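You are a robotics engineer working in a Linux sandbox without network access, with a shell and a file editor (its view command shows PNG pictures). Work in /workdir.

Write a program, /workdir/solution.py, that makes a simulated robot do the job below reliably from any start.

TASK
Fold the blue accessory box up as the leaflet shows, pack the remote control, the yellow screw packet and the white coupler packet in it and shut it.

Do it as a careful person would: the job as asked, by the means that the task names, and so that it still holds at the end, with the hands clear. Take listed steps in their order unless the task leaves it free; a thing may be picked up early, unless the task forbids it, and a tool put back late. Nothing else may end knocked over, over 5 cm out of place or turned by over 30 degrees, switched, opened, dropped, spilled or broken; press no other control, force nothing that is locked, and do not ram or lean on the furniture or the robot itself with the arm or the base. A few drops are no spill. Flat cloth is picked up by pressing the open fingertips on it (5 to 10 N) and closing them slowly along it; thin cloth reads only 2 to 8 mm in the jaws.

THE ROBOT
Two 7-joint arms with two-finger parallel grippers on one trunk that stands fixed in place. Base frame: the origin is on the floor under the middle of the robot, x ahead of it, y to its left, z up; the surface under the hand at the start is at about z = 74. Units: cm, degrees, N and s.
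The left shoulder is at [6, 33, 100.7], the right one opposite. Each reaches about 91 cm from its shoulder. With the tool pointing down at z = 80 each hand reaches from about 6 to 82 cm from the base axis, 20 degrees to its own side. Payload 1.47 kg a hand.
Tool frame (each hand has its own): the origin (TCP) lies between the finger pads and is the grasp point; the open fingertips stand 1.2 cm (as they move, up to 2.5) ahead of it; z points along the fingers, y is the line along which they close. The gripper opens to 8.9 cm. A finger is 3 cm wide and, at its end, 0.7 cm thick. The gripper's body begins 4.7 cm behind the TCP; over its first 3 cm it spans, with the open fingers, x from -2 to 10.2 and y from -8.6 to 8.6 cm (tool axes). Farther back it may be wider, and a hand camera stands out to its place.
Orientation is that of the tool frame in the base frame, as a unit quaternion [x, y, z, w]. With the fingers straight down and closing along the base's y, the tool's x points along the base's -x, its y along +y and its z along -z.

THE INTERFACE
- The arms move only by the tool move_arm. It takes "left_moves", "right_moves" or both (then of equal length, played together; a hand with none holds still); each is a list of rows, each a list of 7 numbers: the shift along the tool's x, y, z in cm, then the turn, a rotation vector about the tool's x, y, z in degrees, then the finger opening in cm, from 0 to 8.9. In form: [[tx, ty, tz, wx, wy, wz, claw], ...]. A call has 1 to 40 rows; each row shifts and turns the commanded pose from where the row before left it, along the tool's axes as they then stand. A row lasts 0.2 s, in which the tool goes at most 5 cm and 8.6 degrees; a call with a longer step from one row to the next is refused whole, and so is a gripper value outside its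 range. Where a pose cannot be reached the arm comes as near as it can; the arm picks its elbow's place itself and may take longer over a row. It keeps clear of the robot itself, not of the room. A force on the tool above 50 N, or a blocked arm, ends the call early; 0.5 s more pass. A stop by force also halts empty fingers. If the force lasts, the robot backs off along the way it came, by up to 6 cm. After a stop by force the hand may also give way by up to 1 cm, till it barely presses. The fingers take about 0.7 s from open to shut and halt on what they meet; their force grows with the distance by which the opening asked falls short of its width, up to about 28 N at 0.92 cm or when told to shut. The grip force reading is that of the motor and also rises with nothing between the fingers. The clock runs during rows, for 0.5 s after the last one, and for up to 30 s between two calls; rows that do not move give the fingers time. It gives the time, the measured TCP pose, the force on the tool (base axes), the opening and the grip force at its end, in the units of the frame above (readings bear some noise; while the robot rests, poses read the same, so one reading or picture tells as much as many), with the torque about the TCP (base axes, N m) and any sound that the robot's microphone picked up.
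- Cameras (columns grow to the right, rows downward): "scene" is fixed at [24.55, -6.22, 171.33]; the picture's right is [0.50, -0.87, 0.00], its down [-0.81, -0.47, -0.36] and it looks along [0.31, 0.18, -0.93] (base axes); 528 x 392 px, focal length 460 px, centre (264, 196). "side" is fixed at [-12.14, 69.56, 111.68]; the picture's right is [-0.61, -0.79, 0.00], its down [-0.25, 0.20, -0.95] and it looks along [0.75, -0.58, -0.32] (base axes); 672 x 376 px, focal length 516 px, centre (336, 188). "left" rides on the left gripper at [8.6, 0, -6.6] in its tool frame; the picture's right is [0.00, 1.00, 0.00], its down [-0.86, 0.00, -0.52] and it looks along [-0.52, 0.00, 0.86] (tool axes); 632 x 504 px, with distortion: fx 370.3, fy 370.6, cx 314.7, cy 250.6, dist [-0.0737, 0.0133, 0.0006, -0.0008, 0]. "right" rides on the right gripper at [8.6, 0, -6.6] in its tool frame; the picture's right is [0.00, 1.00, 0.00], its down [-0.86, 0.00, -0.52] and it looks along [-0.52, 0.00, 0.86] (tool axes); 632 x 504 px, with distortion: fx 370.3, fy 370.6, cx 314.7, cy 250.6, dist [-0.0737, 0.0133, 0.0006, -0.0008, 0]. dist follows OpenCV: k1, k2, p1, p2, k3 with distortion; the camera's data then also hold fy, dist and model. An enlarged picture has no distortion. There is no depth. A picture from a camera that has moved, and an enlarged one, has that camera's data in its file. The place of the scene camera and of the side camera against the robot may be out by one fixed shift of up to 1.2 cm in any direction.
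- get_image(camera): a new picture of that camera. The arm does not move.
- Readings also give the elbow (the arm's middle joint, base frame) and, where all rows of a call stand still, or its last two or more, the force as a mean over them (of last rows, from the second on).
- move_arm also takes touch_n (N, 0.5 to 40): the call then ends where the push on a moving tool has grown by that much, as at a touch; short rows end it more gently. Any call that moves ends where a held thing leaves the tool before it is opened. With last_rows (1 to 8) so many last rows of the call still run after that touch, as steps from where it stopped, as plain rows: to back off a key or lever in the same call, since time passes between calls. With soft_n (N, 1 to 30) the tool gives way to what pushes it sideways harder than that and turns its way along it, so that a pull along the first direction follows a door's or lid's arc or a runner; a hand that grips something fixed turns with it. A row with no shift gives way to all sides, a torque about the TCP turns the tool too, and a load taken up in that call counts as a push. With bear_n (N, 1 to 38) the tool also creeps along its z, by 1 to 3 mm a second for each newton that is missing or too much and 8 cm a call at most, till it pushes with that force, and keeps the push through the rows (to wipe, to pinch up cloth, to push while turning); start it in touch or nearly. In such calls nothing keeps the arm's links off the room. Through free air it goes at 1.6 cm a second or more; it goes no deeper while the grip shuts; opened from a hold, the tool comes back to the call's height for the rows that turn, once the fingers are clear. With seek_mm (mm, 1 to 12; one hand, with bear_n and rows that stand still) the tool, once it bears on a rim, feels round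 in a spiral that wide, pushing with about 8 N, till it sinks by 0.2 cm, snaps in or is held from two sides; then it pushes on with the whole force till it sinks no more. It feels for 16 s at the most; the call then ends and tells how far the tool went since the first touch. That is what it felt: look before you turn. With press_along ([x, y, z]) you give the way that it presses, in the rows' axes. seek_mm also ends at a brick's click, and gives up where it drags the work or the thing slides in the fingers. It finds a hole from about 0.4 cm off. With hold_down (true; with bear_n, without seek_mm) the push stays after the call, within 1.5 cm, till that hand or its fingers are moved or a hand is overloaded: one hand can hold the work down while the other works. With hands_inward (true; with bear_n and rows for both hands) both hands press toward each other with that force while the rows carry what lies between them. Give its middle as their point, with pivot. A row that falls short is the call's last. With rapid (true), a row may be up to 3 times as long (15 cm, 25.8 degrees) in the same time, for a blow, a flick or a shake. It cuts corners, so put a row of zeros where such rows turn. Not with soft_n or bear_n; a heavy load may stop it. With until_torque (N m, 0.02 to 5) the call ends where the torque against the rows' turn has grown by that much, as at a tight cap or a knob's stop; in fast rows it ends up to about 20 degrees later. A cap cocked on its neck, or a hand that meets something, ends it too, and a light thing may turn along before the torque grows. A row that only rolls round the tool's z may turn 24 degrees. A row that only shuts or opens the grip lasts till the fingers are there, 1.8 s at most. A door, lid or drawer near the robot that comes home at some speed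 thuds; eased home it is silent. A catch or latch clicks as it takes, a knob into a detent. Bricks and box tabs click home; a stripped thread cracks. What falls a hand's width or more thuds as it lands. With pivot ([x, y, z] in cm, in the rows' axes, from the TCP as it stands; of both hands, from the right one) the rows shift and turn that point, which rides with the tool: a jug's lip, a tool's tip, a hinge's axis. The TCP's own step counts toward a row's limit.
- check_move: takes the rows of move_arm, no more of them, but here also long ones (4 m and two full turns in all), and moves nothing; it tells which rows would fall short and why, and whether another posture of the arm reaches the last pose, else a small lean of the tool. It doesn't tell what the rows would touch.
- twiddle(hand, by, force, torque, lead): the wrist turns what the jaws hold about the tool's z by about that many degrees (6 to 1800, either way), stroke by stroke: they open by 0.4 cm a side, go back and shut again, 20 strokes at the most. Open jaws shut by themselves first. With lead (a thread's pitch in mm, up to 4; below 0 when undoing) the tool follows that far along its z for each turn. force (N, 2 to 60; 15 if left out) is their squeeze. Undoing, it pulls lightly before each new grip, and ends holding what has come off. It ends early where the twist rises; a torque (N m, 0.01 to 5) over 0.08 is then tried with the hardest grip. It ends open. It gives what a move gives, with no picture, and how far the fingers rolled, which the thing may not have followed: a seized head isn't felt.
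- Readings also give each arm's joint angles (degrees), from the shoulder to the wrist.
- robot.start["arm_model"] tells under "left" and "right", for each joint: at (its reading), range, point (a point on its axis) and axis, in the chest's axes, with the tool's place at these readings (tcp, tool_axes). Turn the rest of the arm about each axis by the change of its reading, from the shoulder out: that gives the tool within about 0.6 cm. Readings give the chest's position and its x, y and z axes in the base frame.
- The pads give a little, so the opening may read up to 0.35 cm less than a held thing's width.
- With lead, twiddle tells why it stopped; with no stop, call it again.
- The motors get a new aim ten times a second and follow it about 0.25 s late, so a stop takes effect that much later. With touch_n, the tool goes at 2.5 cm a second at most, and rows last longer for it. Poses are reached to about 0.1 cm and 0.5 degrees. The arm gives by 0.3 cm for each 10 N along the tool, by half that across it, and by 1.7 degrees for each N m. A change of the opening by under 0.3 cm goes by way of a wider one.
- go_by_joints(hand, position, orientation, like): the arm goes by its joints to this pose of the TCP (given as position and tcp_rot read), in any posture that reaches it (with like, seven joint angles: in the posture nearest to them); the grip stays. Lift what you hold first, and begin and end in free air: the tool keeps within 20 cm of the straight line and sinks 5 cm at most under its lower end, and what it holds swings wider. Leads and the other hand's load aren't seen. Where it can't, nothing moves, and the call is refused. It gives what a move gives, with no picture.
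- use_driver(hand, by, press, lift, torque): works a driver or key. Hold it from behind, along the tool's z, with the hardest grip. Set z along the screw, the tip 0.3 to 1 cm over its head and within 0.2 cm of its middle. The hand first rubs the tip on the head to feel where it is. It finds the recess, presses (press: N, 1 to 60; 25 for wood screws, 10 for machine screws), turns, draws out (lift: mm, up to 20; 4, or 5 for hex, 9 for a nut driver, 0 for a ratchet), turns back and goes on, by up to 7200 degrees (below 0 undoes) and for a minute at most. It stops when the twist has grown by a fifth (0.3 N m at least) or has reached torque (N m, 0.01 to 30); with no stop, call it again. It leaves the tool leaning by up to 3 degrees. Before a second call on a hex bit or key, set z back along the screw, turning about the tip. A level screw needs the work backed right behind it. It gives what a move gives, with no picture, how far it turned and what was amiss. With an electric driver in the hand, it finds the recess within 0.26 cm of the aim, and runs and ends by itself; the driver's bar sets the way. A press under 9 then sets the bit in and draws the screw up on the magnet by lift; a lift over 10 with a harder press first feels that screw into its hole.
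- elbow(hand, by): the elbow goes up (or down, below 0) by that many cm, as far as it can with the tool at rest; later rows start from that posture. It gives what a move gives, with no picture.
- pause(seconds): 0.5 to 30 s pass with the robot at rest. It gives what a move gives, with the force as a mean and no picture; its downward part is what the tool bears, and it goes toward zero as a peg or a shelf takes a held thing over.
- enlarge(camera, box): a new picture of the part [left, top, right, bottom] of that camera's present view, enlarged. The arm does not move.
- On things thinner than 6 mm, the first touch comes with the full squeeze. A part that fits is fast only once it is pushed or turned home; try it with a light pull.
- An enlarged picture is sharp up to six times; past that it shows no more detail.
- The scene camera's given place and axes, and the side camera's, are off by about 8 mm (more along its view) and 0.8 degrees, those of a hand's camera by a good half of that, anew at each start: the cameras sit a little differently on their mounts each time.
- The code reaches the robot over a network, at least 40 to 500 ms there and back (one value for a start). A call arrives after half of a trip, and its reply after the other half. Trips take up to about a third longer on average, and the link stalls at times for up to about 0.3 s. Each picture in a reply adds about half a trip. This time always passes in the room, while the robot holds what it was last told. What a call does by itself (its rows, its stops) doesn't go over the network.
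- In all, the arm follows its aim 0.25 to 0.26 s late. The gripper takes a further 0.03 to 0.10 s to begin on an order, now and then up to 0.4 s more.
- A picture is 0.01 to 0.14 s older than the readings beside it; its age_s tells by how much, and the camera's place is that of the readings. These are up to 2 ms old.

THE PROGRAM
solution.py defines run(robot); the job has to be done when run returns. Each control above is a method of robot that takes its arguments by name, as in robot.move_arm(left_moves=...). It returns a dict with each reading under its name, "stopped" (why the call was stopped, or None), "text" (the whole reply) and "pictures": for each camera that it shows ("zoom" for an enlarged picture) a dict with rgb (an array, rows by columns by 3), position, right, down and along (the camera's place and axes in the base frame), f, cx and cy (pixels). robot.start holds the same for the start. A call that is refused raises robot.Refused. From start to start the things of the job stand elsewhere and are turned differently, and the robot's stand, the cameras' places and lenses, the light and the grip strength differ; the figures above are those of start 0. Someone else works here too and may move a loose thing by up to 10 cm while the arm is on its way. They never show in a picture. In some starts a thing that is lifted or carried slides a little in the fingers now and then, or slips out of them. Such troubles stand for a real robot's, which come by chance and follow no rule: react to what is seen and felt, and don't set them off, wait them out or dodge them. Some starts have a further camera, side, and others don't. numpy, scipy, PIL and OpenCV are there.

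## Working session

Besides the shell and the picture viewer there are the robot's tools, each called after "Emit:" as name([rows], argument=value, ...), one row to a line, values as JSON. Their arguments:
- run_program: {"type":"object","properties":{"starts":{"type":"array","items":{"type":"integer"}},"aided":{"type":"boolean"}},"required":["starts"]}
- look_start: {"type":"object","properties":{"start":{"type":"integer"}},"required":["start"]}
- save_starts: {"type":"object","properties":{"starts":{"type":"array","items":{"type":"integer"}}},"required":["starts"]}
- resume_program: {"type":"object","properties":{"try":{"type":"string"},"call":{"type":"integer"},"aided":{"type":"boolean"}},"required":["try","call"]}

Start 0 reads:
t: 0.0
left_position: [41.13, 21.23, 104.49]
left_tcp_rot: [0.0, 1.0, 0.0, 0.0]
left_ft_force: [-0.1, -0.5, -0.2]
left_moment: [0.0, -0.02, 0.01]
left_finger_gap: 8.87
left_finger_force: 0.0
left_joint angles: [70.8, -30.1, -41.4, 124.3, -19.7, 79.9, -142.9]
left_elbow: [5.53, 44.83, 128.03]
right_position: [42.64, -17.99, 106.94]
right_tcp_rot: [0.0, 1.0, 0.0, 0.0]
right_ft_force: [0.1, 0.2, 0.1]
right_moment: [-0.02, -0.04, 0.03]
right_finger_gap: 8.87
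right_finger_force: 0.1
right_joint angles: [65.6, -20.8, -35.9, 116.4, -12.2, 80.8, -146.6]
right_elbow: [6.2, -39.96, 129.63]
chest position: [-0.0, -0.0, 100.7]
chest axes: [[1.0, 0.0004, 0.0], [-0.0004, 1.0, 0.0], [0.0, 0.0, 1.0]]
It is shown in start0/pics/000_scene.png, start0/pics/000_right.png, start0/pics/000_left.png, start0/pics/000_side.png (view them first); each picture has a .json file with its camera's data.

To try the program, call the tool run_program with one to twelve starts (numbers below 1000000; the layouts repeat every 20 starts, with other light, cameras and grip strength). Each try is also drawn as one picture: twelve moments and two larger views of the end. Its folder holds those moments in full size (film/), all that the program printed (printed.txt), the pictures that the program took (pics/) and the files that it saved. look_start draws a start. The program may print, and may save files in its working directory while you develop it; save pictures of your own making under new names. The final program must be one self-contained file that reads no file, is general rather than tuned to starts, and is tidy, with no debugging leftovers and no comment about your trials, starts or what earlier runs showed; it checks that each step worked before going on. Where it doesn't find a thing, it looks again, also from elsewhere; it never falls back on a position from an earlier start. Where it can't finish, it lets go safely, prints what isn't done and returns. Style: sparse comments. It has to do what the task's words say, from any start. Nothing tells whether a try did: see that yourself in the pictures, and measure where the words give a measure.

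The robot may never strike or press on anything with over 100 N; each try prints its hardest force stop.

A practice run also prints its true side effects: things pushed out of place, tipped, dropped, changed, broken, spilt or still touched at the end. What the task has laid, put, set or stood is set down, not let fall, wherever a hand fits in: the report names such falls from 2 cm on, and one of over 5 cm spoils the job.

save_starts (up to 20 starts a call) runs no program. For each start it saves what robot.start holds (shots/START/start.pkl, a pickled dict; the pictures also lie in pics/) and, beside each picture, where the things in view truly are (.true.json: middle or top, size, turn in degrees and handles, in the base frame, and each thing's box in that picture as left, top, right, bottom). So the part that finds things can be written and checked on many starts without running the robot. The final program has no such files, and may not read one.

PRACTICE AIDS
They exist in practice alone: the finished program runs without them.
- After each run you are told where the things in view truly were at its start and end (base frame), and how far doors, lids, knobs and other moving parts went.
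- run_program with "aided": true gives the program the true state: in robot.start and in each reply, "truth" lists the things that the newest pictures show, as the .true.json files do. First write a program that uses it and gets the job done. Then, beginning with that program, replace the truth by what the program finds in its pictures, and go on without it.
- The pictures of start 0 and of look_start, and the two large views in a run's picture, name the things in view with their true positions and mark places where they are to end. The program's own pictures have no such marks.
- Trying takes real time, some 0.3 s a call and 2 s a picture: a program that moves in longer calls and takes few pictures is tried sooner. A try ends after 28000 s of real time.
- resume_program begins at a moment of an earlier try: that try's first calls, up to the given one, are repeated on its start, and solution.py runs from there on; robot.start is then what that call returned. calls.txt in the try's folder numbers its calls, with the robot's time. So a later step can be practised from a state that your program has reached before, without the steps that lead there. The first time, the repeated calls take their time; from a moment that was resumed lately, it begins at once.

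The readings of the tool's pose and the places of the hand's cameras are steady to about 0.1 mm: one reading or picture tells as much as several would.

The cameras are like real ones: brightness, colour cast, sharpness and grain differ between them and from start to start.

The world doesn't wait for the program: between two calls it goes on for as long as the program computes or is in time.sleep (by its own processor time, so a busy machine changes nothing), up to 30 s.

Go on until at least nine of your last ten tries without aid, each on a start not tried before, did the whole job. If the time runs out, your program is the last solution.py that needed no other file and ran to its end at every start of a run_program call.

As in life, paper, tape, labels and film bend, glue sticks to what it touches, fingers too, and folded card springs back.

```bash
cd /workdir; ls -laR . | head -50; for f in start0/pics/*.json; do echo $f; cat $f; echo; done; nproc; free -g; python3 -c "import cv2, scipy, numpy; print(cv2.__version__, scipy.__version__, numpy.__version__)"; pip list 2>/dev/null
```

```text
.:
total 16
drwxr-xr-x  4 agent agent 4096 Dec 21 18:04 .
drwxr-xr-x 22 root  root  4096 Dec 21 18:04 ..
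drwxr-xr-x  2 agent agent 4096 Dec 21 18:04 pics
drwxr-xr-x  3 agent agent 4096 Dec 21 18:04 start0

./pics:
total 8
drwxr-xr-x 2 agent agent 4096 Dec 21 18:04 .
drwxr-xr-x 4 agent agent 4096 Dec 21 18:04 ..

./start0:
total 12
drwxr-xr-x 3 agent agent 4096 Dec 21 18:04 .
drwxr-xr-x 4 agent agent 4096 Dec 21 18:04 ..
drwxr-xr-x 2 agent agent 4096 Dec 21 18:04 pics

./start0/pics:
total 1496
drwxr-xr-x 2 agent agent   4096 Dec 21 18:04 .
drwxr-xr-x 3 agent agent   4096 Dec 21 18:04 ..
-rw-r--r-- 1 agent agent    271 Jan  1  1970 000_left.json
-rw-r--r-- 1 agent agent 408250 Jan  1  1970 000_left.png
-rw-r--r-- 1 agent agent    273 Jan  1  1970 000_right.json
-rw-r--r-- 1 agent agent 401823 Jan  1  1970 000_right.png
-rw-r--r-- 1 agent agent    196 Jan  1  1970 000_scene.json
-rw-r--r-- 1 agent agent 324705 Jan  1  1970 000_scene.png
-rw-r--r-- 1 agent agent    194 Jan  1  1970 000_side.json
-rw-r--r-- 1 agent agent 364227 Jan  1  1970 000_side.png
start0/pics/000_left.json
{"position": [32.45, 21.22, 111.07], "right": [-0.0012, 1.0, 0.0013], "down": [0.8563, 0.0003, 0.5165], "along": [0.5165, 0.0018, -0.8563], "f": 370.3, "cx": 314.7, "cy": 250.6, "fy": 370.6, "dist": [-0.0737, 0.0133, 0.0006, -0.0008, 0], "model": "radial", "age_s": 0.03}
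start0/pics/000_right.json
{"position": [34.05, -17.85, 113.69], "right": [-0.0017, 1.0, 0.0012], "down": [0.8563, 0.0008, 0.5166], "along": [0.5166, 0.0018, -0.8563], "f": 370.3, "cx": 314.7, "cy": 250.6, "fy": 370.6, "dist": [-0.0737, 0.0133, 0.0006, -0.0008, 0], "model": "radial", "age_s": 0.031}
start0/pics/000_scene.json
{"position": [24.55, -6.22, 171.33], "right": [0.4994, -0.8664, 0.0], "down": [-0.8089, -0.4662, -0.3583], "along": [0.3105, 0.1789, -0.9336], "f": 459.7, "cx": 264.0, "cy": 196.0, "age_s": 0.051}
start0/pics/000_side.json
{"position": [-12.14, 69.56, 111.68], "right": [-0.612, -0.7908, 0.0], "down": [-0.2523, 0.1953, -0.9477], "along": [0.7495, -0.58, -0.319], "f": 516.5, "cx": 336.0, "cy": 188.0, "age_s": 0.047}
2
               total        used        free      shared  buff/cache   available
Mem:               3           0           3           0           0           3
Swap:              0           0           0
4.12.0 1.16.1 2.3.5
```

View /workdir/start0/pics/000_scene.png

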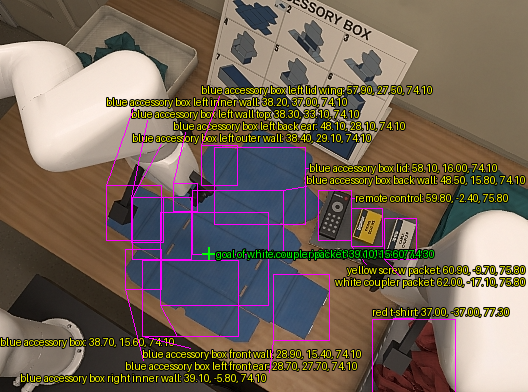

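View /workdir/start0/pics/000_right.png

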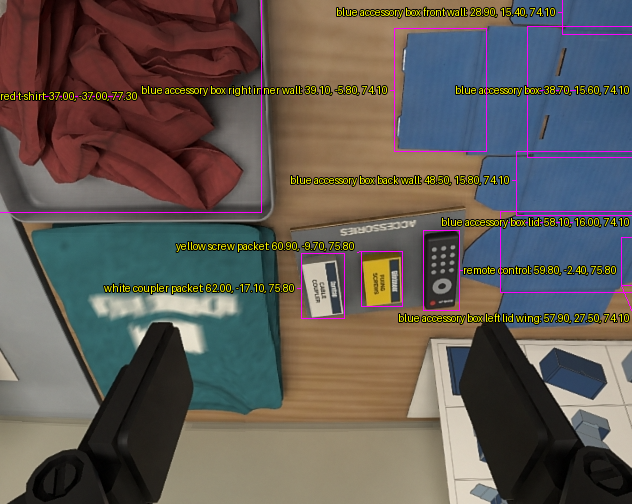

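View /workdir/start0/pics/000_left.png

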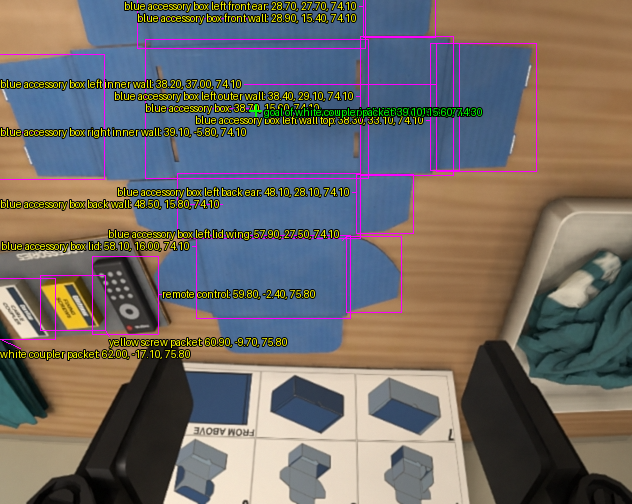

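View /workdir/start0/pics/000_side.png

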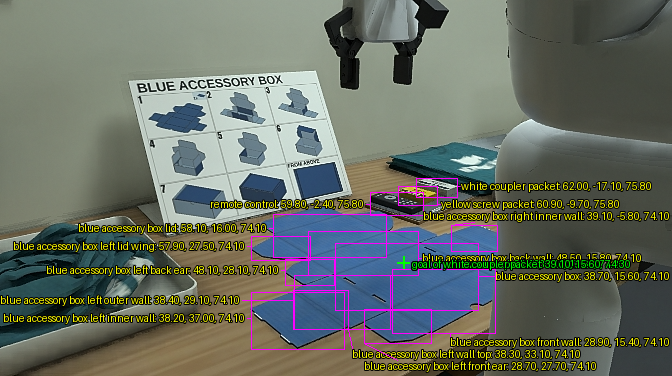

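Emit:
save_starts(starts=[0,1,2,3,4,5,6,7,8,9,10,11,12,13,14,15,16,17,18,19])

```text
shots/0: start.pkl, pics/000_scene.true.json, pics/000_right.true.json, pics/000_left.true.json, pics/000_side.true.json
shots/1: start.pkl, pics/000_scene.true.json, pics/000_right.true.json, pics/000_left.true.json, pics/000_side.true.json
shots/2: start.pkl, pics/000_scene.true.json, pics/000_right.true.json, pics/000_left.true.json, pics/000_side.true.json
shots/3: start.pkl, pics/000_scene.true.json, pics/000_right.true.json, pics/000_left.true.json, pics/000_side.true.json
shots/4: start.pkl, pics/000_scene.true.json, pics/000_right.true.json, pics/000_left.true.json, pics/000_side.true.json
shots/5: start.pkl, pics/000_scene.true.json, pics/000_right.true.json, pics/000_left.true.json, pics/000_side.true.json
shots/6: start.pkl, pics/000_scene.true.json, pics/000_right.true.json, pics/000_left.true.json, pics/000_side.true.json
shots/7: start.pkl, pics/000_scene.true.json, pics/000_right.true.json, pics/000_left.true.json, pics/000_side.true.json
shots/8: start.pkl, pics/000_scene.true.json, pics/000_right.true.json, pics/000_left.true.json, pics/000_side.true.json
shots/9: start.pkl, pics/000_scene.true.json, pics/000_right.true.json, pics/000_left.true.json, pics/000_side.true.json
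shots/10: start.pkl, pics/000_scene.true.json, pics/000_right.true.json, pics/000_left.true.json, pics/000_side.true.json
shots/11: start.pkl, pics/000_scene.true.json, pics/000_right.true.json, pics/000_left.true.json, pics/000_side.true.json
shots/12: start.pkl, pics/000_scene.true.json, pics/000_right.true.json, pics/000_left.true.json, pics/000_side.true.json
shots/13: start.pkl, pics/000_scene.true.json, pics/000_right.true.json, pics/000_left.true.json, pics/000_side.true.json
shots/14: start.pkl, pics/000_scene.true.json, pics/000_right.true.json, pics/000_left.true.json, pics/000_side.true.json
shots/15: start.pkl, pics/000_scene.true.json, pics/000_right.true.json, pics/000_left.true.json, pics/000_side.true.json
shots/16: start.pkl, pics/000_scene.true.json, pics/000_right.true.json, pics/000_left.true.json, pics/000_side.true.json
shots/17: start.pkl, pics/000_scene.true.json, pics/000_right.true.json, pics/000_left.true.json, pics/000_side.true.json
shots/18: start.pkl, pics/000_scene.true.json, pics/000_right.true.json, pics/000_left.true.json, pics/000_side.true.json
shots/19: start.pkl, pics/000_scene.true.json, pics/000_right.true.json, pics/000_left.true.json, pics/000_side.true.json
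```

```bash
cd /workdir; ls shots shots/0 shots/0/pics; cat shots/0/pics/*scene.true.json; python3 -c "
import pickle
d=pickle.load(open('shots/0/start.pkl','rb'))
for k,v in d.items():
    if k!='pictures': print(k, v)
for k,v in d['pictures'].items(): print(k, {a:b for a,b in v.items() if a!='rgb'})
"; python3 -m pip list 2>/dev/null; python3 --version
```

```text
shots:
0
1
10
11
12
13
14
15
16
17
18
19
2
3
4
5
6
7
8
9

shots/0:
pics
start.pkl

shots/0/pics:
000_left.json
000_left.png
000_left.true.json
000_right.json
000_right.png
000_right.true.json
000_scene.json
000_scene.png
000_scene.true.json
000_side.json
000_side.png
000_side.true.json
{"time_s": 0.0, "things": [{"name": "blue accessory box", "centre": [38.7, 15.6, 74.1], "size": [19.6, 12.3, 0.3], "yaw": -89.0, "tilt": 0, "foot_top_z": [74.0, 74.3], "box": [160, 212, 268, 305]}, {"name": "remote control", "centre": [59.8, -2.4, 75.8], "size": [4.0, 11.0, 1.6], "yaw": -82.0, "tilt": 0, "foot_top_z": [75.0, 76.6], "box": [318, 190, 351, 240]}, {"name": "blue accessory box inside", "top": [39.1, 15.6, 74.3], "size": [15.2, 9.6], "yaw": -89.0}, {"name": "yellow screw packet", "centre": [60.9, -9.7, 75.8], "size": [4.6, 7.0, 1.6], "yaw": -82.0, "tilt": 0, "foot_top_z": [75.0, 76.6], "box": [351, 208, 382, 246]}, {"name": "white coupler packet", "centre": [62.0, -17.1, 75.8], "size": [4.2, 8.4, 1.7], "yaw": -82.0, "tilt": 0, "foot_top_z": [75.0, 76.7], "box": [384, 218, 416, 259]}, {"name": "blue accessory box left outer wall", "centre": [38.4, 29.1, 74.1], "moves": "turns", "axis": [1.0, 0.02, 0.0], "pivot": [38.5, 25.5, 74.1], "now": 0.0, "shut_open": [90.0, 0.0], "box": [132, 197, 191, 259]}, {"name": "blue accessory box back wall", "centre": [48.5, 15.8, 74.1], "moves": "turns", "axis": [0.02, -1.0, 0.0], "pivot":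 [44.8, 15.7, 74.1], "now": -0.0, "shut_open": [90.0, 0.0], "box": [192, 190, 283, 254]}, {"name": "blue accessory box left back ear", "centre": [48.1, 28.1, 74.1], "handles": [[47.6, 30.3, 74.1]], "moves": "turns", "axis": [1.0, 0.02, 0.0], "pivot": [48.3, 25.3, 74.1], "now": 0.0, "shut_open": [90.0, 0.0], "box": [173, 183, 197, 211]}, {"name": "blue accessory box left wall top", "centre": [38.3, 33.1, 74.1], "moves": "turns", "axis": [1.0, 0.02, 0.0], "pivot": [38.3, 32.7, 74.1], "now": 0.0, "shut_open": [90.0, 0.0], "box": [131, 197, 163, 242]}, {"name": "blue accessory box front wall", "centre": [28.9, 15.4, 74.1], "moves": "turns", "axis": [-0.02, 1.0, 0.0], "pivot": [32.5, 15.5, 74.1], "now": 0.0, "shut_open": [90.0, 0.0], "box": [142, 260, 238, 336]}, {"name": "blue accessory box left front ear", "centre": [28.7, 27.7, 74.1], "handles": [[29.1, 29.9, 74.1]], "moves": "turns", "axis": [1.0, 0.02, 0.0], "pivot": [28.6, 24.9, 74.1], "now": -0.0, "shut_open": [90.0, 0.0], "box": [125, 249, 161, 289]}, {"name": "blue accessory box left inner wall", "centre": [38.2, 37.0, 74.1], "handles": [[38.2, 39.9, 74.1]], "moves": "turns", "axis": [1.0, 0.02, 0.0], "pivot": [38.3, 33.4, 74.1], "now": 0.0, "shut_open": [90.0, 0.0], "box": [106, 185, 161, 240]}, {"name": "blue accessory box lid", "centre": [58.1, 16.0, 74.1], "moves": "turns", "axis": [0.02, -1.0, 0.0], "pivot": [52.1, 15.9, 74.1], "now": -0.0, "shut_open": [90.0, 0.0], "box": [214, 147, 305, 224]}, {"name": "blue accessory box right inner wall", "centre": [39.1, -5.8, 74.1], "handles": [[39.2, -8.6, 74.1]], "moves": "turns", "axis": [-1.0, -0.02, 0.0], "pivot": [39.0, -2.2, 74.1], "now": 0.0, "shut_open": [90.0, 0.0], "box": [273, 274, 329, 340]}, {"name": "blue accessory box left lid wing", "centre": [57.9, 27.5,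 74.1], "handles": [[59.0, 30.3, 74.1]], "moves": "turns", "axis": [1.0, 0.02, 0.0], "pivot": [57.8, 24.7, 74.1], "now": 0.0, "shut_open": [90.0, 0.0], "box": [201, 145, 237, 185]}, {"name": "red t-shirt", "centre": [37.0, -37.0, 77.3], "corners": [[29.9, -45.4, 76.9], [47.4, -45.8, 77.0], [50.9, -29.6, 75.3], [26.6, -26.0, 76.0]], "top_z": 83.3, "box": [372, 319, 455, 392]}]}stopped None
text t: 0.0
left_position: [41.13, 21.23, 104.49]
left_tcp_rot: [0.0, 1.0, 0.0, 0.0]
left_ft_force: [-0.1, -0.5, -0.2]
left_moment: [0.0, -0.02, 0.01]
left_finger_gap: 8.87
left_finger_force: 0.0
left_joint angles: [70.8, -30.1, -41.4, 124.3, -19.7, 79.9, -142.9]
left_elbow: [5.53, 44.83, 128.03]
right_position: [42.64, -17.99, 106.94]
right_tcp_rot: [0.0, 1.0, 0.0, 0.0]
right_ft_force: [0.1, 0.2, 0.1]
right_moment: [-0.02, -0.04, 0.03]
right_finger_gap: 8.87
right_finger_force: 0.1
right_joint angles: [65.6, -20.8, -35.9, 116.4, -12.2, 80.8, -146.6]
right_elbow: [6.2, -39.96, 129.63]
chest position: [-0.0, -0.0, 100.7]
chest axes: [[1.0, 0.0004, 0.0], [-0.0004, 1.0, 0.0], [0.0, 0.0, 1.0]]
t 0.0
left_position [41.13, 21.23, 104.49]
left_tcp_rot [0.0, 1.0, 0.0, 0.0]
left_ft_force [-0.1, -0.5, -0.2]
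left_moment [0.0, -0.02, 0.01]
left_finger_gap 8.87
left_finger_force 0.0
left_joint angles [70.8, -30.1, -41.4, 124.3, -19.7, 79.9, -142.9]
left_elbow [5.53, 44.83, 128.03]
right_position [42.64, -17.99, 106.94]
right_tcp_rot [0.0, 1.0, 0.0, 0.0]
right_ft_force [0.1, 0.2, 0.1]
right_moment [-0.02, -0.04, 0.03]
right_finger_gap 8.87
right_finger_force 0.1
right_joint angles [65.6, -20.8, -35.9, 116.4, -12.2, 80.8, -146.6]
right_elbow [6.2, -39.96, 129.63]
chest position [-0.0, -0.0, 100.7]
chest axes [[1.0, 0.0004, 0.0], [-0.0004, 1.0, 0.0], [0.0, 0.0, 1.0]]
arm_model {'left': {'at': [70.77, -30.12, -41.39, 124.27, -19.7, 79.87, -142.92], 'range': [[-175.0, 175.0], [-116.0, 118.0], [-175.0, 175.0], [-3.0, 181.0], [-175.0, 175.0], [-95.0, 178.0], [-175.0, 175.0]], 'point': [[6.0, 33.0, 0.0], [6.0, 33.0, 0.0], [1.16, 46.88, 25.34], [5.56, 44.81, 27.32], [35.06, 25.8, 28.48], [35.06, 25.8, 28.48], [41.13, 21.22, 18.78]], 'axis': [[0.0, 0.0, -1.0], [0.9442, 0.3293, 0.0], [0.1653, -0.4739, -0.865], [0.5201, 0.787, -0.3318], [-0.7856, 0.5932, 0.1759], [0.6026, 0.798, 0.0], [0.0, -0.0001, 1.0]], 'slides': [False, False, False, False, False, False, False], 'tcp': [41.13, 21.22, 3.8], 'tool_axes': [[-1.0, -0.0003, 0.0], [-0.0003, 1.0, 0.0001], [0.0, 0.0001, -1.0]]}, 'right': {'at': [65.57, -20.76, -35.94, 116.43, -12.17, 80.84, -146.62], 'range': [[-175.0, 175.0], [-116.0, 118.0], [-175.0, 175.0], [-3.0, 181.0], [-175.0, 175.0], [-95.0, 178.0], [-175.0, 175.0]], 'point': [[6.0, -33.0, 0.0], [6.0, -33.0, 0.0], [1.7, -42.46, 27.4], [6.15, -40.11, 28.9], [36.29, -22.19, 30.93], [36.29, -22.19, 30.93], [42.63, -18.01, 21.23]], 'axis': [[0.0, 0.0, 1.0], [-0.9105, 0.4135, 0.0], [-0.1466, -0.3227, 0.9351], [-0.5102, 0.8345, 0.2081], [0.8241, 0.5436, -0.1592], [-0.5506, 0.8348, 0.0], [0.0001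, 0.0, -1.0]], 'slides': [False, False, False, False, False, False, False], 'tcp': [42.63, -18.01, 6.25], 'tool_axes': [[-1.0, -0.0004, -0.0001], [-0.0004, 1.0, 0.0], [0.0001, 0.0, -1.0]]}}
scene {'position': array([ 24.55,  -6.22, 171.33]), 'right': array([ 0.4994, -0.8664,  0.    ]), 'down': array([-0.8089, -0.4662, -0.3583]), 'along': array([ 0.3105,  0.1789, -0.9336]), 'f': 459.7, 'cx': 264.0, 'cy': 196.0, 'age_s': 0.051}
right {'position': array([ 34.05, -17.85, 113.69]), 'right': array([-0.0017,  1.    ,  0.0012]), 'down': array([8.563e-01, 8.000e-04, 5.166e-01]), 'along': array([ 0.5166,  0.0018, -0.8563]), 'f': 370.3, 'cx': 314.7, 'cy': 250.6, 'fy': 370.6, 'dist': array([-0.0737,  0.0133,  0.0006, -0.0008,  0.    ]), 'model': 'radial', 'age_s': 0.031}
left {'position': array([ 32.45,  21.22, 111.07]), 'right': array([-0.0012,  1.    ,  0.0013]), 'down': array([8.563e-01, 3.000e-04, 5.165e-01]), 'along': array([ 0.5165,  0.0018, -0.8563]), 'f': 370.3, 'cx': 314.7, 'cy': 250.6, 'fy': 370.6, 'dist': array([-0.0737,  0.0133,  0.0006, -0.0008,  0.    ]), 'model': 'radial', 'age_s': 0.03}
side {'position': array([-12.14,  69.56, 111.68]), 'right': array([-0.612 , -0.7908,  0.    ]), 'down': array([-0.2523,  0.1953, -0.9477]), 'along': array([ 0.7495, -0.58  , -0.319 ]), 'f': 516.5, 'cx': 336.0, 'cy': 188.0, 'age_s': 0.047}
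Python 3.13.15
```

```bash
cd /workdir; cat > /tmp/summ.py <<'E'
import json,glob,pickle
for s in range(20):
    T={}
    for f in glob.glob(f'shots/{s}/pics/*.true.json'):
        for t in json.load(open(f))['things']: T[t['name']]=t
    d=pickle.load(open(f'shots/{s}/start.pkl','rb'))
    print('==',s,list(d['pictures']),d['left_position'],d['right_position'],d['chest position'])
    for n,t in T.items():
        if s==0 or not n.startswith('blue accessory box ') or 'inside' in n:
            print('  ',n,{k:v for k,v in t.items() if k not in('name','box','moves','shut_open','corners','tilt')})
E
python3 /tmp/summ.py
```

```text
== 0 ['scene', 'right', 'left', 'side'] [41.13, 21.23, 104.49] [42.64, -17.99, 106.94] [-0.0, -0.0, 100.7]
   blue accessory box {'centre': [38.7, 15.6, 74.1], 'size': [19.6, 12.3, 0.3], 'yaw': -89.0, 'foot_top_z': [74.0, 74.3]}
   remote control {'centre': [59.8, -2.4, 75.8], 'size': [4.0, 11.0, 1.6], 'yaw': -82.0, 'foot_top_z': [75.0, 76.6]}
   blue accessory box inside {'top': [39.1, 15.6, 74.3], 'size': [15.2, 9.6], 'yaw': -89.0}
   yellow screw packet {'centre': [60.9, -9.7, 75.8], 'size': [4.6, 7.0, 1.6], 'yaw': -82.0, 'foot_top_z': [75.0, 76.6]}
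   white coupler packet {'centre': [62.0, -17.1, 75.8], 'size': [4.2, 8.4, 1.7], 'yaw': -82.0, 'foot_top_z': [75.0, 76.7]}
   blue accessory box left outer wall {'centre': [38.4, 29.1, 74.1], 'axis': [1.0, 0.02, 0.0], 'pivot': [38.5, 25.5, 74.1], 'now': 0.0}
   blue accessory box back wall {'centre': [48.5, 15.8, 74.1], 'axis': [0.02, -1.0, 0.0], 'pivot': [44.8, 15.7, 74.1], 'now': -0.0}
   blue accessory box left back ear {'centre': [48.1, 28.1, 74.1], 'handles': [[47.6, 30.3, 74.1]], 'axis': [1.0, 0.02, 0.0], 'pivot': [48.3, 25.3, 74.1], 'now': 0.0}
   blue accessory box left wall top {'centre': [38.3, 33.1, 74.1], 'axis': [1.0, 0.02, 0.0], 'pivot': [38.3, 32.7, 74.1], 'now': 0.0}
   blue accessory box front wall {'centre': [28.9, 15.4, 74.1], 'axis': [-0.02, 1.0, 0.0], 'pivot': [32.5, 15.5, 74.1], 'now': 0.0}
   blue accessory box left front ear {'centre': [28.7, 27.7, 74.1], 'handles': [[29.1, 29.9, 74.1]], 'axis': [1.0, 0.02, 0.0], 'pivot': [28.6, 24.9, 74.1], 'now': -0.0}
   blue accessory box left inner wall {'centre': [38.2, 37.0, 74.1], 'handles': [[38.2, 39.9, 74.1]], 'axis': [1.0, 0.02, 0.0], 'pivot': [38.3, 33.4, 74.1], 'now': 0.0}
   blue accessory box lid {'centre': [58.1, 16.0, 74.1], 'axis': [0.02, -1.0, 0.0], 'pivot': [52.1, 15.9, 74.1], 'now': -0.0}
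   blue accessory box right inner wall {'centre': [39.1, -5.8, 74.1], 'handles': [[39.2, -8.6, 74.1]], 'axis': [-1.0, -0.02, 0.0], 'pivot': [39.0, -2.2, 74.1], 'now': 0.0}
   blue accessory box left lid wing {'centre': [57.9, 27.5, 74.1], 'handles': [[59.0, 30.3, 74.1]], 'axis': [1.0, 0.02, 0.0], 'pivot': [57.8, 24.7, 74.1], 'now': 0.0}
   red t-shirt {'centre': [37.0, -37.0, 77.3], 'top_z': 83.3}
== 1 ['scene', 'right', 'left', 'side'] [41.61, 20.23, 105.79] [42.0, -19.46, 104.57] [0.0, -0.0, 100.69]
   blue accessory box {'centre': [41.1, 15.6, 74.1], 'size': [19.6, 12.3, 0.3], 'yaw': -85.0, 'foot_top_z': [74.0, 74.3]}
   remote control {'centre': [71.6, -8.5, 75.8], 'size': [4.0, 11.0, 1.6], 'yaw': -171.0, 'foot_top_z': [75.0, 76.6]}
   blue accessory box inside {'top': [41.5, 15.7, 74.3], 'size': [15.2, 9.6], 'yaw': -85.0}
   yellow screw packet {'centre': [64.3, -9.7, 75.8], 'size': [4.6, 7.0, 1.6], 'yaw': -171.0, 'foot_top_z': [75.0, 76.6]}
   white coupler packet {'centre': [56.8, -10.8, 75.8], 'size': [4.2, 8.4, 1.7], 'yaw': -171.0, 'foot_top_z': [75.0, 76.7]}
   red t-shirt {'centre': [42.0, -37.0, 77.3], 'top_z': 83.3}
   grey washing basket {'centre': [43.0, -37.6, 76.0], 'size': [30.0, 27.5, 4.0], 'yaw': -90.0, 'foot_top_z': [74.0, 78.0]}
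== 2 ['scene', 'right', 'left', 'side'] [43.47, 15.91, 105.97] [39.46, -24.19, 106.03] [0.01, -0.02, 100.7]
   blue accessory box {'centre': [48.9, 7.8, 74.1], 'size': [19.6, 12.3, 0.3], 'yaw': -87.0, 'foot_top_z': [74.0, 74.3]}
   remote control {'centre': [65.3, -12.4, 75.8], 'size': [4.0, 11.0, 1.6], 'yaw': -89.0, 'foot_top_z': [75.0, 76.6]}
   blue accessory box inside {'top': [49.3, 7.8, 74.3], 'size': [15.2, 9.6], 'yaw': -87.0}
   yellow screw packet {'centre': [65.4, -19.8, 75.8], 'size': [4.6, 7.0, 1.6], 'yaw': -89.0, 'foot_top_z': [75.0, 76.6]}
   white coupler packet {'centre': [65.5, -27.3, 75.8], 'size': [4.2, 8.4, 1.7], 'yaw': -89.0, 'foot_top_z': [75.0, 76.7]}
   red t-shirt {'centre': [47.0, -47.0, 77.3], 'top_z': 83.3}
== 3 ['scene', 'right', 'left', 'side'] [36.97, 27.86, 108.27] [39.19, -55.4, 106.1] [-0.0, 0.01, 100.7]
   blue accessory box {'centre': [34.6, 18.3, 74.1], 'size': [19.6, 12.3, 0.3], 'yaw': -74.0, 'foot_top_z': [74.0, 74.3]}
   remote control {'centre': [68.5, -3.4, 75.8], 'size': [4.0, 11.0, 1.6], 'yaw': 178.0, 'foot_top_z': [75.0, 76.6]}
   blue accessory box inside {'top': [35.0, 18.4, 74.3], 'size': [15.2, 9.6], 'yaw': -74.0}
   yellow screw packet {'centre': [61.1, -3.2, 75.8], 'size': [4.6, 7.0, 1.6], 'yaw': 178.0, 'foot_top_z': [75.0, 76.6]}
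   white coupler packet {'centre': [53.6, -3.0, 75.8], 'size': [4.2, 8.4, 1.7], 'yaw': 178.0, 'foot_top_z': [75.0, 76.7]}
   red t-shirt {'centre': [37.0, -32.0, 77.3], 'top_z': 83.3}
   grey washing basket {'centre': [38.0, -32.6, 76.0], 'size': [30.0, 27.5, 4.0], 'yaw': -90.0, 'foot_top_z': [74.0, 78.0]}
== 4 ['scene', 'right', 'left', 'side'] [61.09, 23.88, 97.37] [40.62, -22.19, 106.89] [-0.01, 0.0, 100.7]
   blue accessory box {'centre': [35.6, 15.0, 74.1], 'size': [19.6, 12.3, 0.3], 'yaw': -90.0, 'foot_top_z': [74.0, 74.3]}
   remote control {'centre': [56.0, -8.4, 75.8], 'size': [4.0, 11.0, 1.6], 'yaw': -90.0, 'foot_top_z': [75.0, 76.6]}
   blue accessory box inside {'top': [36.0, 15.0, 74.3], 'size': [15.2, 9.6], 'yaw': -90.0}
   yellow screw packet {'centre': [56.0, -15.8, 75.8], 'size': [4.6, 7.0, 1.6], 'yaw': -90.0, 'foot_top_z': [75.0, 76.6]}
   white coupler packet {'centre': [56.0, -23.3, 75.8], 'size': [4.2, 8.4, 1.7], 'yaw': -90.0, 'foot_top_z': [75.0, 76.7]}
   box leaflet {'centre': [82.3, 10.3, 87.3], 'size': [42.0, 19.3, 26.5], 'yaw': -90.0, 'foot_top_z': [74.0, 100.5]}
   red t-shirt {'centre': [37.0, -42.0, 77.3], 'top_z': 83.3}
== 5 ['scene', 'right', 'left', 'side'] [39.83, 23.59, 104.25] [45.81, -6.69, 100.02] [-0.02, -0.0, 100.67]
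   blue accessory box {'centre': [34.3, 21.5, 74.1], 'size': [19.6, 12.3, 0.3], 'yaw': -68.0, 'foot_top_z': [74.0, 74.3]}
   remote control {'centre': [58.0, 2.5, 75.8], 'size': [4.0, 11.0, 1.6], 'yaw': -85.0, 'foot_top_z': [75.0, 76.6]}
   blue accessory box inside {'top': [34.7, 21.7, 74.3], 'size': [15.2, 9.6], 'yaw': -68.0}
   yellow screw packet {'centre': [58.7, -4.8, 75.8], 'size': [4.6, 7.0, 1.6], 'yaw': -85.0, 'foot_top_z': [75.0, 76.6]}
   white coupler packet {'centre': [59.3, -12.3, 75.8], 'size': [4.2, 8.4, 1.7], 'yaw': -85.0, 'foot_top_z': [75.0, 76.7]}
   goods board {'centre': [57.7, -4.9, 74.5], 'size': [21.0, 14.0, 1.0], 'yaw': -85.0, 'foot_top_z': [74.0, 75.0]}
== 6 ['scene', 'right', 'left', 'side'] [37.04, 27.74, 108.26] [44.3, -13.41, 102.23] [0.01, -0.01, 100.71]
   blue accessory box {'centre': [47.3, 22.7, 74.1], 'size': [19.6, 12.3, 0.3], 'yaw': -74.0, 'foot_top_z': [74.0, 74.3]}
   remote control {'centre': [73.4, 7.6, 75.8], 'size': [4.0, 11.0, 1.6], 'yaw': -85.0, 'foot_top_z': [75.0, 76.6]}
   blue accessory box inside {'top': [47.7, 22.9, 74.3], 'size': [15.2, 9.6], 'yaw': -74.0}
   yellow screw packet {'centre': [74.0, 0.2, 75.8], 'size': [4.6, 7.0, 1.6], 'yaw': -85.0, 'foot_top_z': [75.0, 76.6]}
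   white coupler packet {'centre': [74.6, -7.2, 75.8], 'size': [4.2, 8.4, 1.7], 'yaw': -85.0, 'foot_top_z': [75.0, 76.7]}
   red t-shirt {'centre': [52.0, -27.0, 77.3], 'top_z': 83.3}
   grey washing basket {'centre': [53.0, -27.6, 76.0], 'size': [30.0, 27.5, 4.0], 'yaw': -90.0, 'foot_top_z': [74.0, 78.0]}
== 7 ['scene', 'right', 'left', 'side'] [45.71, 28.89, 104.53] [37.43, -11.5, 108.14] [-0.01, -0.0, 100.69]
   blue accessory box {'centre': [42.0, 26.8, 74.1], 'size': [19.6, 12.3, 0.3], 'yaw': -87.0, 'foot_top_z': [74.0, 74.3]}
   remote control {'centre': [61.0, 1.6, 75.8], 'size': [4.0, 11.0, 1.6], 'yaw': -90.0, 'foot_top_z': [75.0, 76.6]}
   blue accessory box inside {'top': [42.4, 26.8, 74.3], 'size': [15.2, 9.6], 'yaw': -87.0}
   yellow screw packet {'centre': [61.0, -5.8, 75.8], 'size': [4.6, 7.0, 1.6], 'yaw': -90.0, 'foot_top_z': [75.0, 76.6]}
   white coupler packet {'centre': [61.0, -13.3, 75.8], 'size': [4.2, 8.4, 1.7], 'yaw': -90.0, 'foot_top_z': [75.0, 76.7]}
== 8 ['scene', 'right', 'left', 'side'] [44.56, 29.42, 99.35] [38.7, -5.97, 107.99] [-0.0, -0.0, 100.72]
   blue accessory box {'centre': [48.3, 26.6, 74.1], 'size': [19.6, 12.3, 0.3], 'yaw': -94.0, 'foot_top_z': [74.0, 74.3]}
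   remote control {'centre': [66.0, 1.6, 75.8], 'size': [4.0, 11.0, 1.6], 'yaw': -90.0, 'foot_top_z': [75.0, 76.6]}
   blue accessory box inside {'top': [48.7, 26.6, 74.3], 'size': [15.2, 9.6], 'yaw': -94.0}
   yellow screw packet {'centre': [66.0, -5.8, 75.8], 'size': [4.6, 7.0, 1.6], 'yaw': -90.0, 'foot_top_z': [75.0, 76.6]}
   white coupler packet {'centre': [66.0, -13.3, 75.8], 'size': [4.2, 8.4, 1.7], 'yaw': -90.0, 'foot_top_z': [75.0, 76.7]}
== 9 ['scene', 'right', 'left', 'side'] [62.11, 19.74, 97.89] [42.69, -17.88, 102.1] [-0.01, -0.01, 100.7]
   blue accessory box {'centre': [53.2, 9.9, 74.1], 'size': [19.6, 12.3, 0.3], 'yaw': -93.0, 'foot_top_z': [74.0, 74.3]}
   remote control {'centre': [65.0, -19.2, 75.8], 'size': [4.0, 11.0, 1.6], 'yaw': -8.0, 'foot_top_z': [75.0, 76.6]}
   blue accessory box inside {'top': [53.6, 9.9, 74.3], 'size': [15.2, 9.6], 'yaw': -93.0}
   yellow screw packet {'centre': [72.3, -20.3, 75.8], 'size': [4.6, 7.0, 1.6], 'yaw': -8.0, 'foot_top_z': [75.0, 76.6]}
   white coupler packet {'centre': [79.7, -21.3, 75.8], 'size': [4.2, 8.4, 1.7], 'yaw': -8.0, 'foot_top_z': [75.0, 76.7]}
== 10 ['scene', 'right', 'left', 'side'] [42.82, 17.57, 101.2] [37.32, -11.85, 107.77] [0.0, -0.03, 100.7]
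   blue accessory box {'centre': [36.5, 18.9, 74.1], 'size': [19.6, 12.3, 0.3], 'yaw': -80.0, 'foot_top_z': [74.0, 74.3]}
   remote control {'centre': [56.0, -3.4, 75.8], 'size': [4.0, 11.0, 1.6], 'yaw': -90.0, 'foot_top_z': [75.0, 76.6]}
   blue accessory box inside {'top': [36.8, 19.0, 74.3], 'size': [15.2, 9.6], 'yaw': -80.0}
   yellow screw packet {'centre': [56.0, -10.8, 75.8], 'size': [4.6, 7.0, 1.6], 'yaw': -90.0, 'foot_top_z': [75.0, 76.6]}
   white coupler packet {'centre': [56.0, -18.3, 75.8], 'size': [4.2, 8.4, 1.7], 'yaw': -90.0, 'foot_top_z': [75.0, 76.7]}
== 11 ['scene', 'right', 'left', 'side'] [43.36, 16.14, 101.91] [41.51, -20.48, 105.2] [0.0, 0.01, 100.71]
   blue accessory box {'centre': [47.9, 16.6, 74.1], 'size': [19.6, 12.3, 0.3], 'yaw': -85.0, 'foot_top_z': [74.0, 74.3]}
   remote control {'centre': [66.0, -8.4, 75.8], 'size': [4.0, 11.0, 1.6], 'yaw': -90.0, 'foot_top_z': [75.0, 76.6]}
   blue accessory box inside {'top': [48.3, 16.7, 74.3], 'size': [15.2, 9.6], 'yaw': -85.0}
   yellow screw packet {'centre': [66.0, -15.8, 75.8], 'size': [4.6, 7.0, 1.6], 'yaw': -90.0, 'foot_top_z': [75.0, 76.6]}
   white coupler packet {'centre': [66.0, -23.3, 75.8], 'size': [4.2, 8.4, 1.7], 'yaw': -90.0, 'foot_top_z': [75.0, 76.7]}
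== 12 ['scene', 'right', 'left', 'side'] [41.54, 20.42, 106.67] [45.77, -19.95, 106.18] [0.01, -0.0, 100.69]
   blue accessory box {'centre': [46.1, 20.2, 74.1], 'size': [19.6, 12.3, 0.3], 'yaw': -104.0, 'foot_top_z': [74.0, 74.3]}
   remote control {'centre': [61.0, -3.4, 75.8], 'size': [4.0, 11.0, 1.6], 'yaw': -90.0, 'foot_top_z': [75.0, 76.6]}
   blue accessory box inside {'top': [46.4, 20.1, 74.3], 'size': [15.2, 9.6], 'yaw': -104.0}
   yellow screw packet {'centre': [61.0, -10.8, 75.8], 'size': [4.6, 7.0, 1.6], 'yaw': -90.0, 'foot_top_z': [75.0, 76.6]}
   white coupler packet {'centre': [61.0, -18.3, 75.8], 'size': [4.2, 8.4, 1.7], 'yaw': -90.0, 'foot_top_z': [75.0, 76.7]}
   red t-shirt {'centre': [42.0, -37.0, 77.3], 'top_z': 83.3}
   goods board {'centre': [60.0, -10.8, 74.5], 'size': [21.0, 14.0, 1.0], 'yaw': -90.0, 'foot_top_z': [74.0, 75.0]}
   grey washing basket {'centre': [43.0, -37.6, 76.0], 'size': [30.0, 27.5, 4.0], 'yaw': -90.0, 'foot_top_z': [74.0, 78.0]}
== 13 ['scene', 'right', 'left', 'side'] [43.92, 14.58, 101.92] [40.74, -21.99, 105.24] [-0.02, 0.0, 100.68]
   blue accessory box {'centre': [47.6, 11.8, 74.1], 'size': [19.6, 12.3, 0.3], 'yaw': -99.0, 'foot_top_z': [74.0, 74.3]}
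   remote control {'centre': [66.0, -13.4, 75.8], 'size': [4.0, 11.0, 1.6], 'yaw': -90.0, 'foot_top_z': [75.0, 76.6]}
   blue accessory box inside {'top': [48.0, 11.7, 74.3], 'size': [15.2, 9.6], 'yaw': -99.0}
   yellow screw packet {'centre': [66.0, -20.8, 75.8], 'size': [4.6, 7.0, 1.6], 'yaw': -90.0, 'foot_top_z': [75.0, 76.6]}
   white coupler packet {'centre': [66.0, -28.3, 75.8], 'size': [4.2, 8.4, 1.7], 'yaw': -90.0, 'foot_top_z': [75.0, 76.7]}
== 14 ['scene', 'right', 'left', 'side'] [44.83, 11.46, 105.25] [54.16, -32.74, 99.76] [0.01, 0.01, 100.7]
   blue accessory box {'centre': [43.1, 7.4, 74.1], 'size': [19.6, 12.3, 0.3], 'yaw': -75.0, 'foot_top_z': [74.0, 74.3]}
   remote control {'centre': [65.6, -12.7, 75.8], 'size': [4.0, 11.0, 1.6], 'yaw': -92.0, 'foot_top_z': [75.0, 76.6]}
   blue accessory box inside {'top': [43.5, 7.5, 74.3], 'size': [15.2, 9.6], 'yaw': -75.0}
   yellow screw packet {'centre': [65.4, -20.1, 75.8], 'size': [4.6, 7.0, 1.6], 'yaw': -92.0, 'foot_top_z': [75.0, 76.6]}
   white coupler packet {'centre': [65.2, -27.6, 75.8], 'size': [4.2, 8.4, 1.7], 'yaw': -92.0, 'foot_top_z': [75.0, 76.7]}
   red t-shirt {'centre': [47.0, -47.0, 77.3], 'top_z': 83.3}
   grey washing basket {'centre': [48.0, -47.6, 76.0], 'size': [30.0, 27.5, 4.0], 'yaw': -90.0, 'foot_top_z': [74.0, 78.0]}
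   goods board {'centre': [64.4, -20.1, 74.5], 'size': [21.0, 14.0, 1.0], 'yaw': -92.0, 'foot_top_z': [74.0, 75.0]}
== 15 ['scene', 'right', 'left', 'side'] [59.17, 30.85, 101.79] [37.95, -9.74, 107.38] [-0.01, -0.0, 100.72]
   blue accessory box {'centre': [42.2, 22.9, 74.1], 'size': [19.6, 12.3, 0.3], 'yaw': -101.0, 'foot_top_z': [74.0, 74.3]}
   remote control {'centre': [58.8, -6.2, 75.8], 'size': [4.0, 11.0, 1.6], 'yaw': 2.0, 'foot_top_z': [75.0, 76.6]}
   blue accessory box inside {'top': [42.6, 22.8, 74.3], 'size': [15.2, 9.6], 'yaw': -101.0}
   yellow screw packet {'centre': [66.2, -5.9, 75.8], 'size': [4.6, 7.0, 1.6], 'yaw': 2.0, 'foot_top_z': [75.0, 76.6]}
   white coupler packet {'centre': [73.7, -5.6, 75.8], 'size': [4.2, 8.4, 1.7], 'yaw': 2.0, 'foot_top_z': [75.0, 76.7]}
   box leaflet {'centre': [88.0, 22.0, 87.3], 'size': [42.0, 19.3, 26.5], 'yaw': -90.0, 'foot_top_z': [74.0, 100.5]}
== 16 ['scene', 'right', 'left', 'side'] [41.53, 20.43, 107.09] [35.23, -60.42, 100.17] [0.0, -0.0, 100.71]
   blue accessory box {'centre': [46.0, 14.9, 74.1], 'size': [19.6, 12.3, 0.3], 'yaw': -101.0, 'foot_top_z': [74.0, 74.3]}
   remote control {'centre': [69.0, -8.0, 75.8], 'size': [4.0, 11.0, 1.6], 'yaw': -88.0, 'foot_top_z': [75.0, 76.6]}
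   blue accessory box inside {'top': [46.4, 14.9, 74.3], 'size': [15.2, 9.6], 'yaw': -101.0}
   yellow screw packet {'centre': [69.3, -15.4, 75.8], 'size': [4.6, 7.0, 1.6], 'yaw': -88.0, 'foot_top_z': [75.0, 76.6]}
   white coupler packet {'centre': [69.6, -22.9, 75.8], 'size': [4.2, 8.4, 1.7], 'yaw': -88.0, 'foot_top_z': [75.0, 76.7]}
   red t-shirt {'centre': [47.0, -42.0, 77.3], 'top_z': 83.3}
   grey washing basket {'centre': [48.0, -42.6, 76.0], 'size': [30.0, 27.5, 4.0], 'yaw': -90.0, 'foot_top_z': [74.0, 78.0]}
== 17 ['scene', 'right', 'left', 'side'] [45.34, 21.84, 99.85] [43.94, -14.51, 105.89] [0.0, -0.01, 100.7]
   blue accessory box {'centre': [40.3, 14.9, 74.1], 'size': [19.6, 12.3, 0.3], 'yaw': -84.0, 'foot_top_z': [74.0, 74.3]}
   remote control {'centre': [56.3, -10.8, 75.8], 'size': [4.0, 11.0, 1.6], 'yaw': 13.0, 'foot_top_z': [75.0, 76.6]}
   blue accessory box inside {'top': [40.7, 15.0, 74.3], 'size': [15.2, 9.6], 'yaw': -84.0}
   yellow screw packet {'centre': [63.5, -9.2, 75.8], 'size': [4.6, 7.0, 1.6], 'yaw': 13.0, 'foot_top_z': [75.0, 76.6]}
   white coupler packet {'centre': [70.8, -7.5, 75.8], 'size': [4.2, 8.4, 1.7], 'yaw': 13.0, 'foot_top_z': [75.0, 76.7]}
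== 18 ['scene', 'right', 'left', 'side'] [56.54, 32.93, 98.71] [45.06, -10.61, 104.37] [0.0, 0.0, 100.69]
   blue accessory box {'centre': [36.8, 17.4, 74.1], 'size': [19.6, 12.3, 0.3], 'yaw': -76.0, 'foot_top_z': [74.0, 74.3]}
   remote control {'centre': [59.8, 2.0, 75.8], 'size': [4.0, 11.0, 1.6], 'yaw': -93.0, 'foot_top_z': [75.0, 76.6]}
   blue accessory box inside {'top': [37.2, 17.5, 74.3], 'size': [15.2, 9.6], 'yaw': -76.0}
   yellow screw packet {'centre': [59.4, -5.4, 75.8], 'size': [4.6, 7.0, 1.6], 'yaw': -93.0, 'foot_top_z': [75.0, 76.6]}
   white coupler packet {'centre': [59.1, -12.9, 75.8], 'size': [4.2, 8.4, 1.7], 'yaw': -93.0, 'foot_top_z': [75.0, 76.7]}
   goods board {'centre': [58.4, -5.4, 74.5], 'size': [21.0, 14.0, 1.0], 'yaw': -93.0, 'foot_top_z': [74.0, 75.0]}
== 19 ['scene', 'right', 'left', 'side'] [56.73, 20.41, 97.77] [40.57, -22.29, 106.41] [-0.02, 0.01, 100.69]
   blue accessory box {'centre': [44.0, 15.1, 74.1], 'size': [19.6, 12.3, 0.3], 'yaw': -77.0, 'foot_top_z': [74.0, 74.3]}
   remote control {'centre': [69.3, -9.9, 75.8], 'size': [4.0, 11.0, 1.6], 'yaw': -95.0, 'foot_top_z': [75.0, 76.6]}
   blue accessory box inside {'top': [44.3, 15.2, 74.3], 'size': [15.2, 9.6], 'yaw': -77.0}
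   yellow screw packet {'centre': [68.6, -17.2, 75.8], 'size': [4.6, 7.0, 1.6], 'yaw': -95.0, 'foot_top_z': [75.0, 76.6]}
   white coupler packet {'centre': [67.9, -24.7, 75.8], 'size': [4.2, 8.4, 1.7], 'yaw': -95.0, 'foot_top_z': [75.0, 76.7]}
```

```bash
cd /workdir; cat > /tmp/mont.py <<'E'
import cv2,numpy as np,sys
for cam in ['scene','left','right']:
    ims=[cv2.resize(cv2.imread(f'shots/{s}/pics/000_{cam}.png'),(400,300),interpolation=cv2.INTER_AREA) for s in range(20)]
    for s,i in enumerate(ims): cv2.putText(i,str(s),(5,25),0,0.8,(0,255,255),2)
    cv2.imwrite(f'pics/mont_{cam}.png',np.vstack([np.hstack(ims[r*5:r*5+5]) for r in range(4)]))
E
python3 /tmp/mont.py
```

```text
(no output)
```

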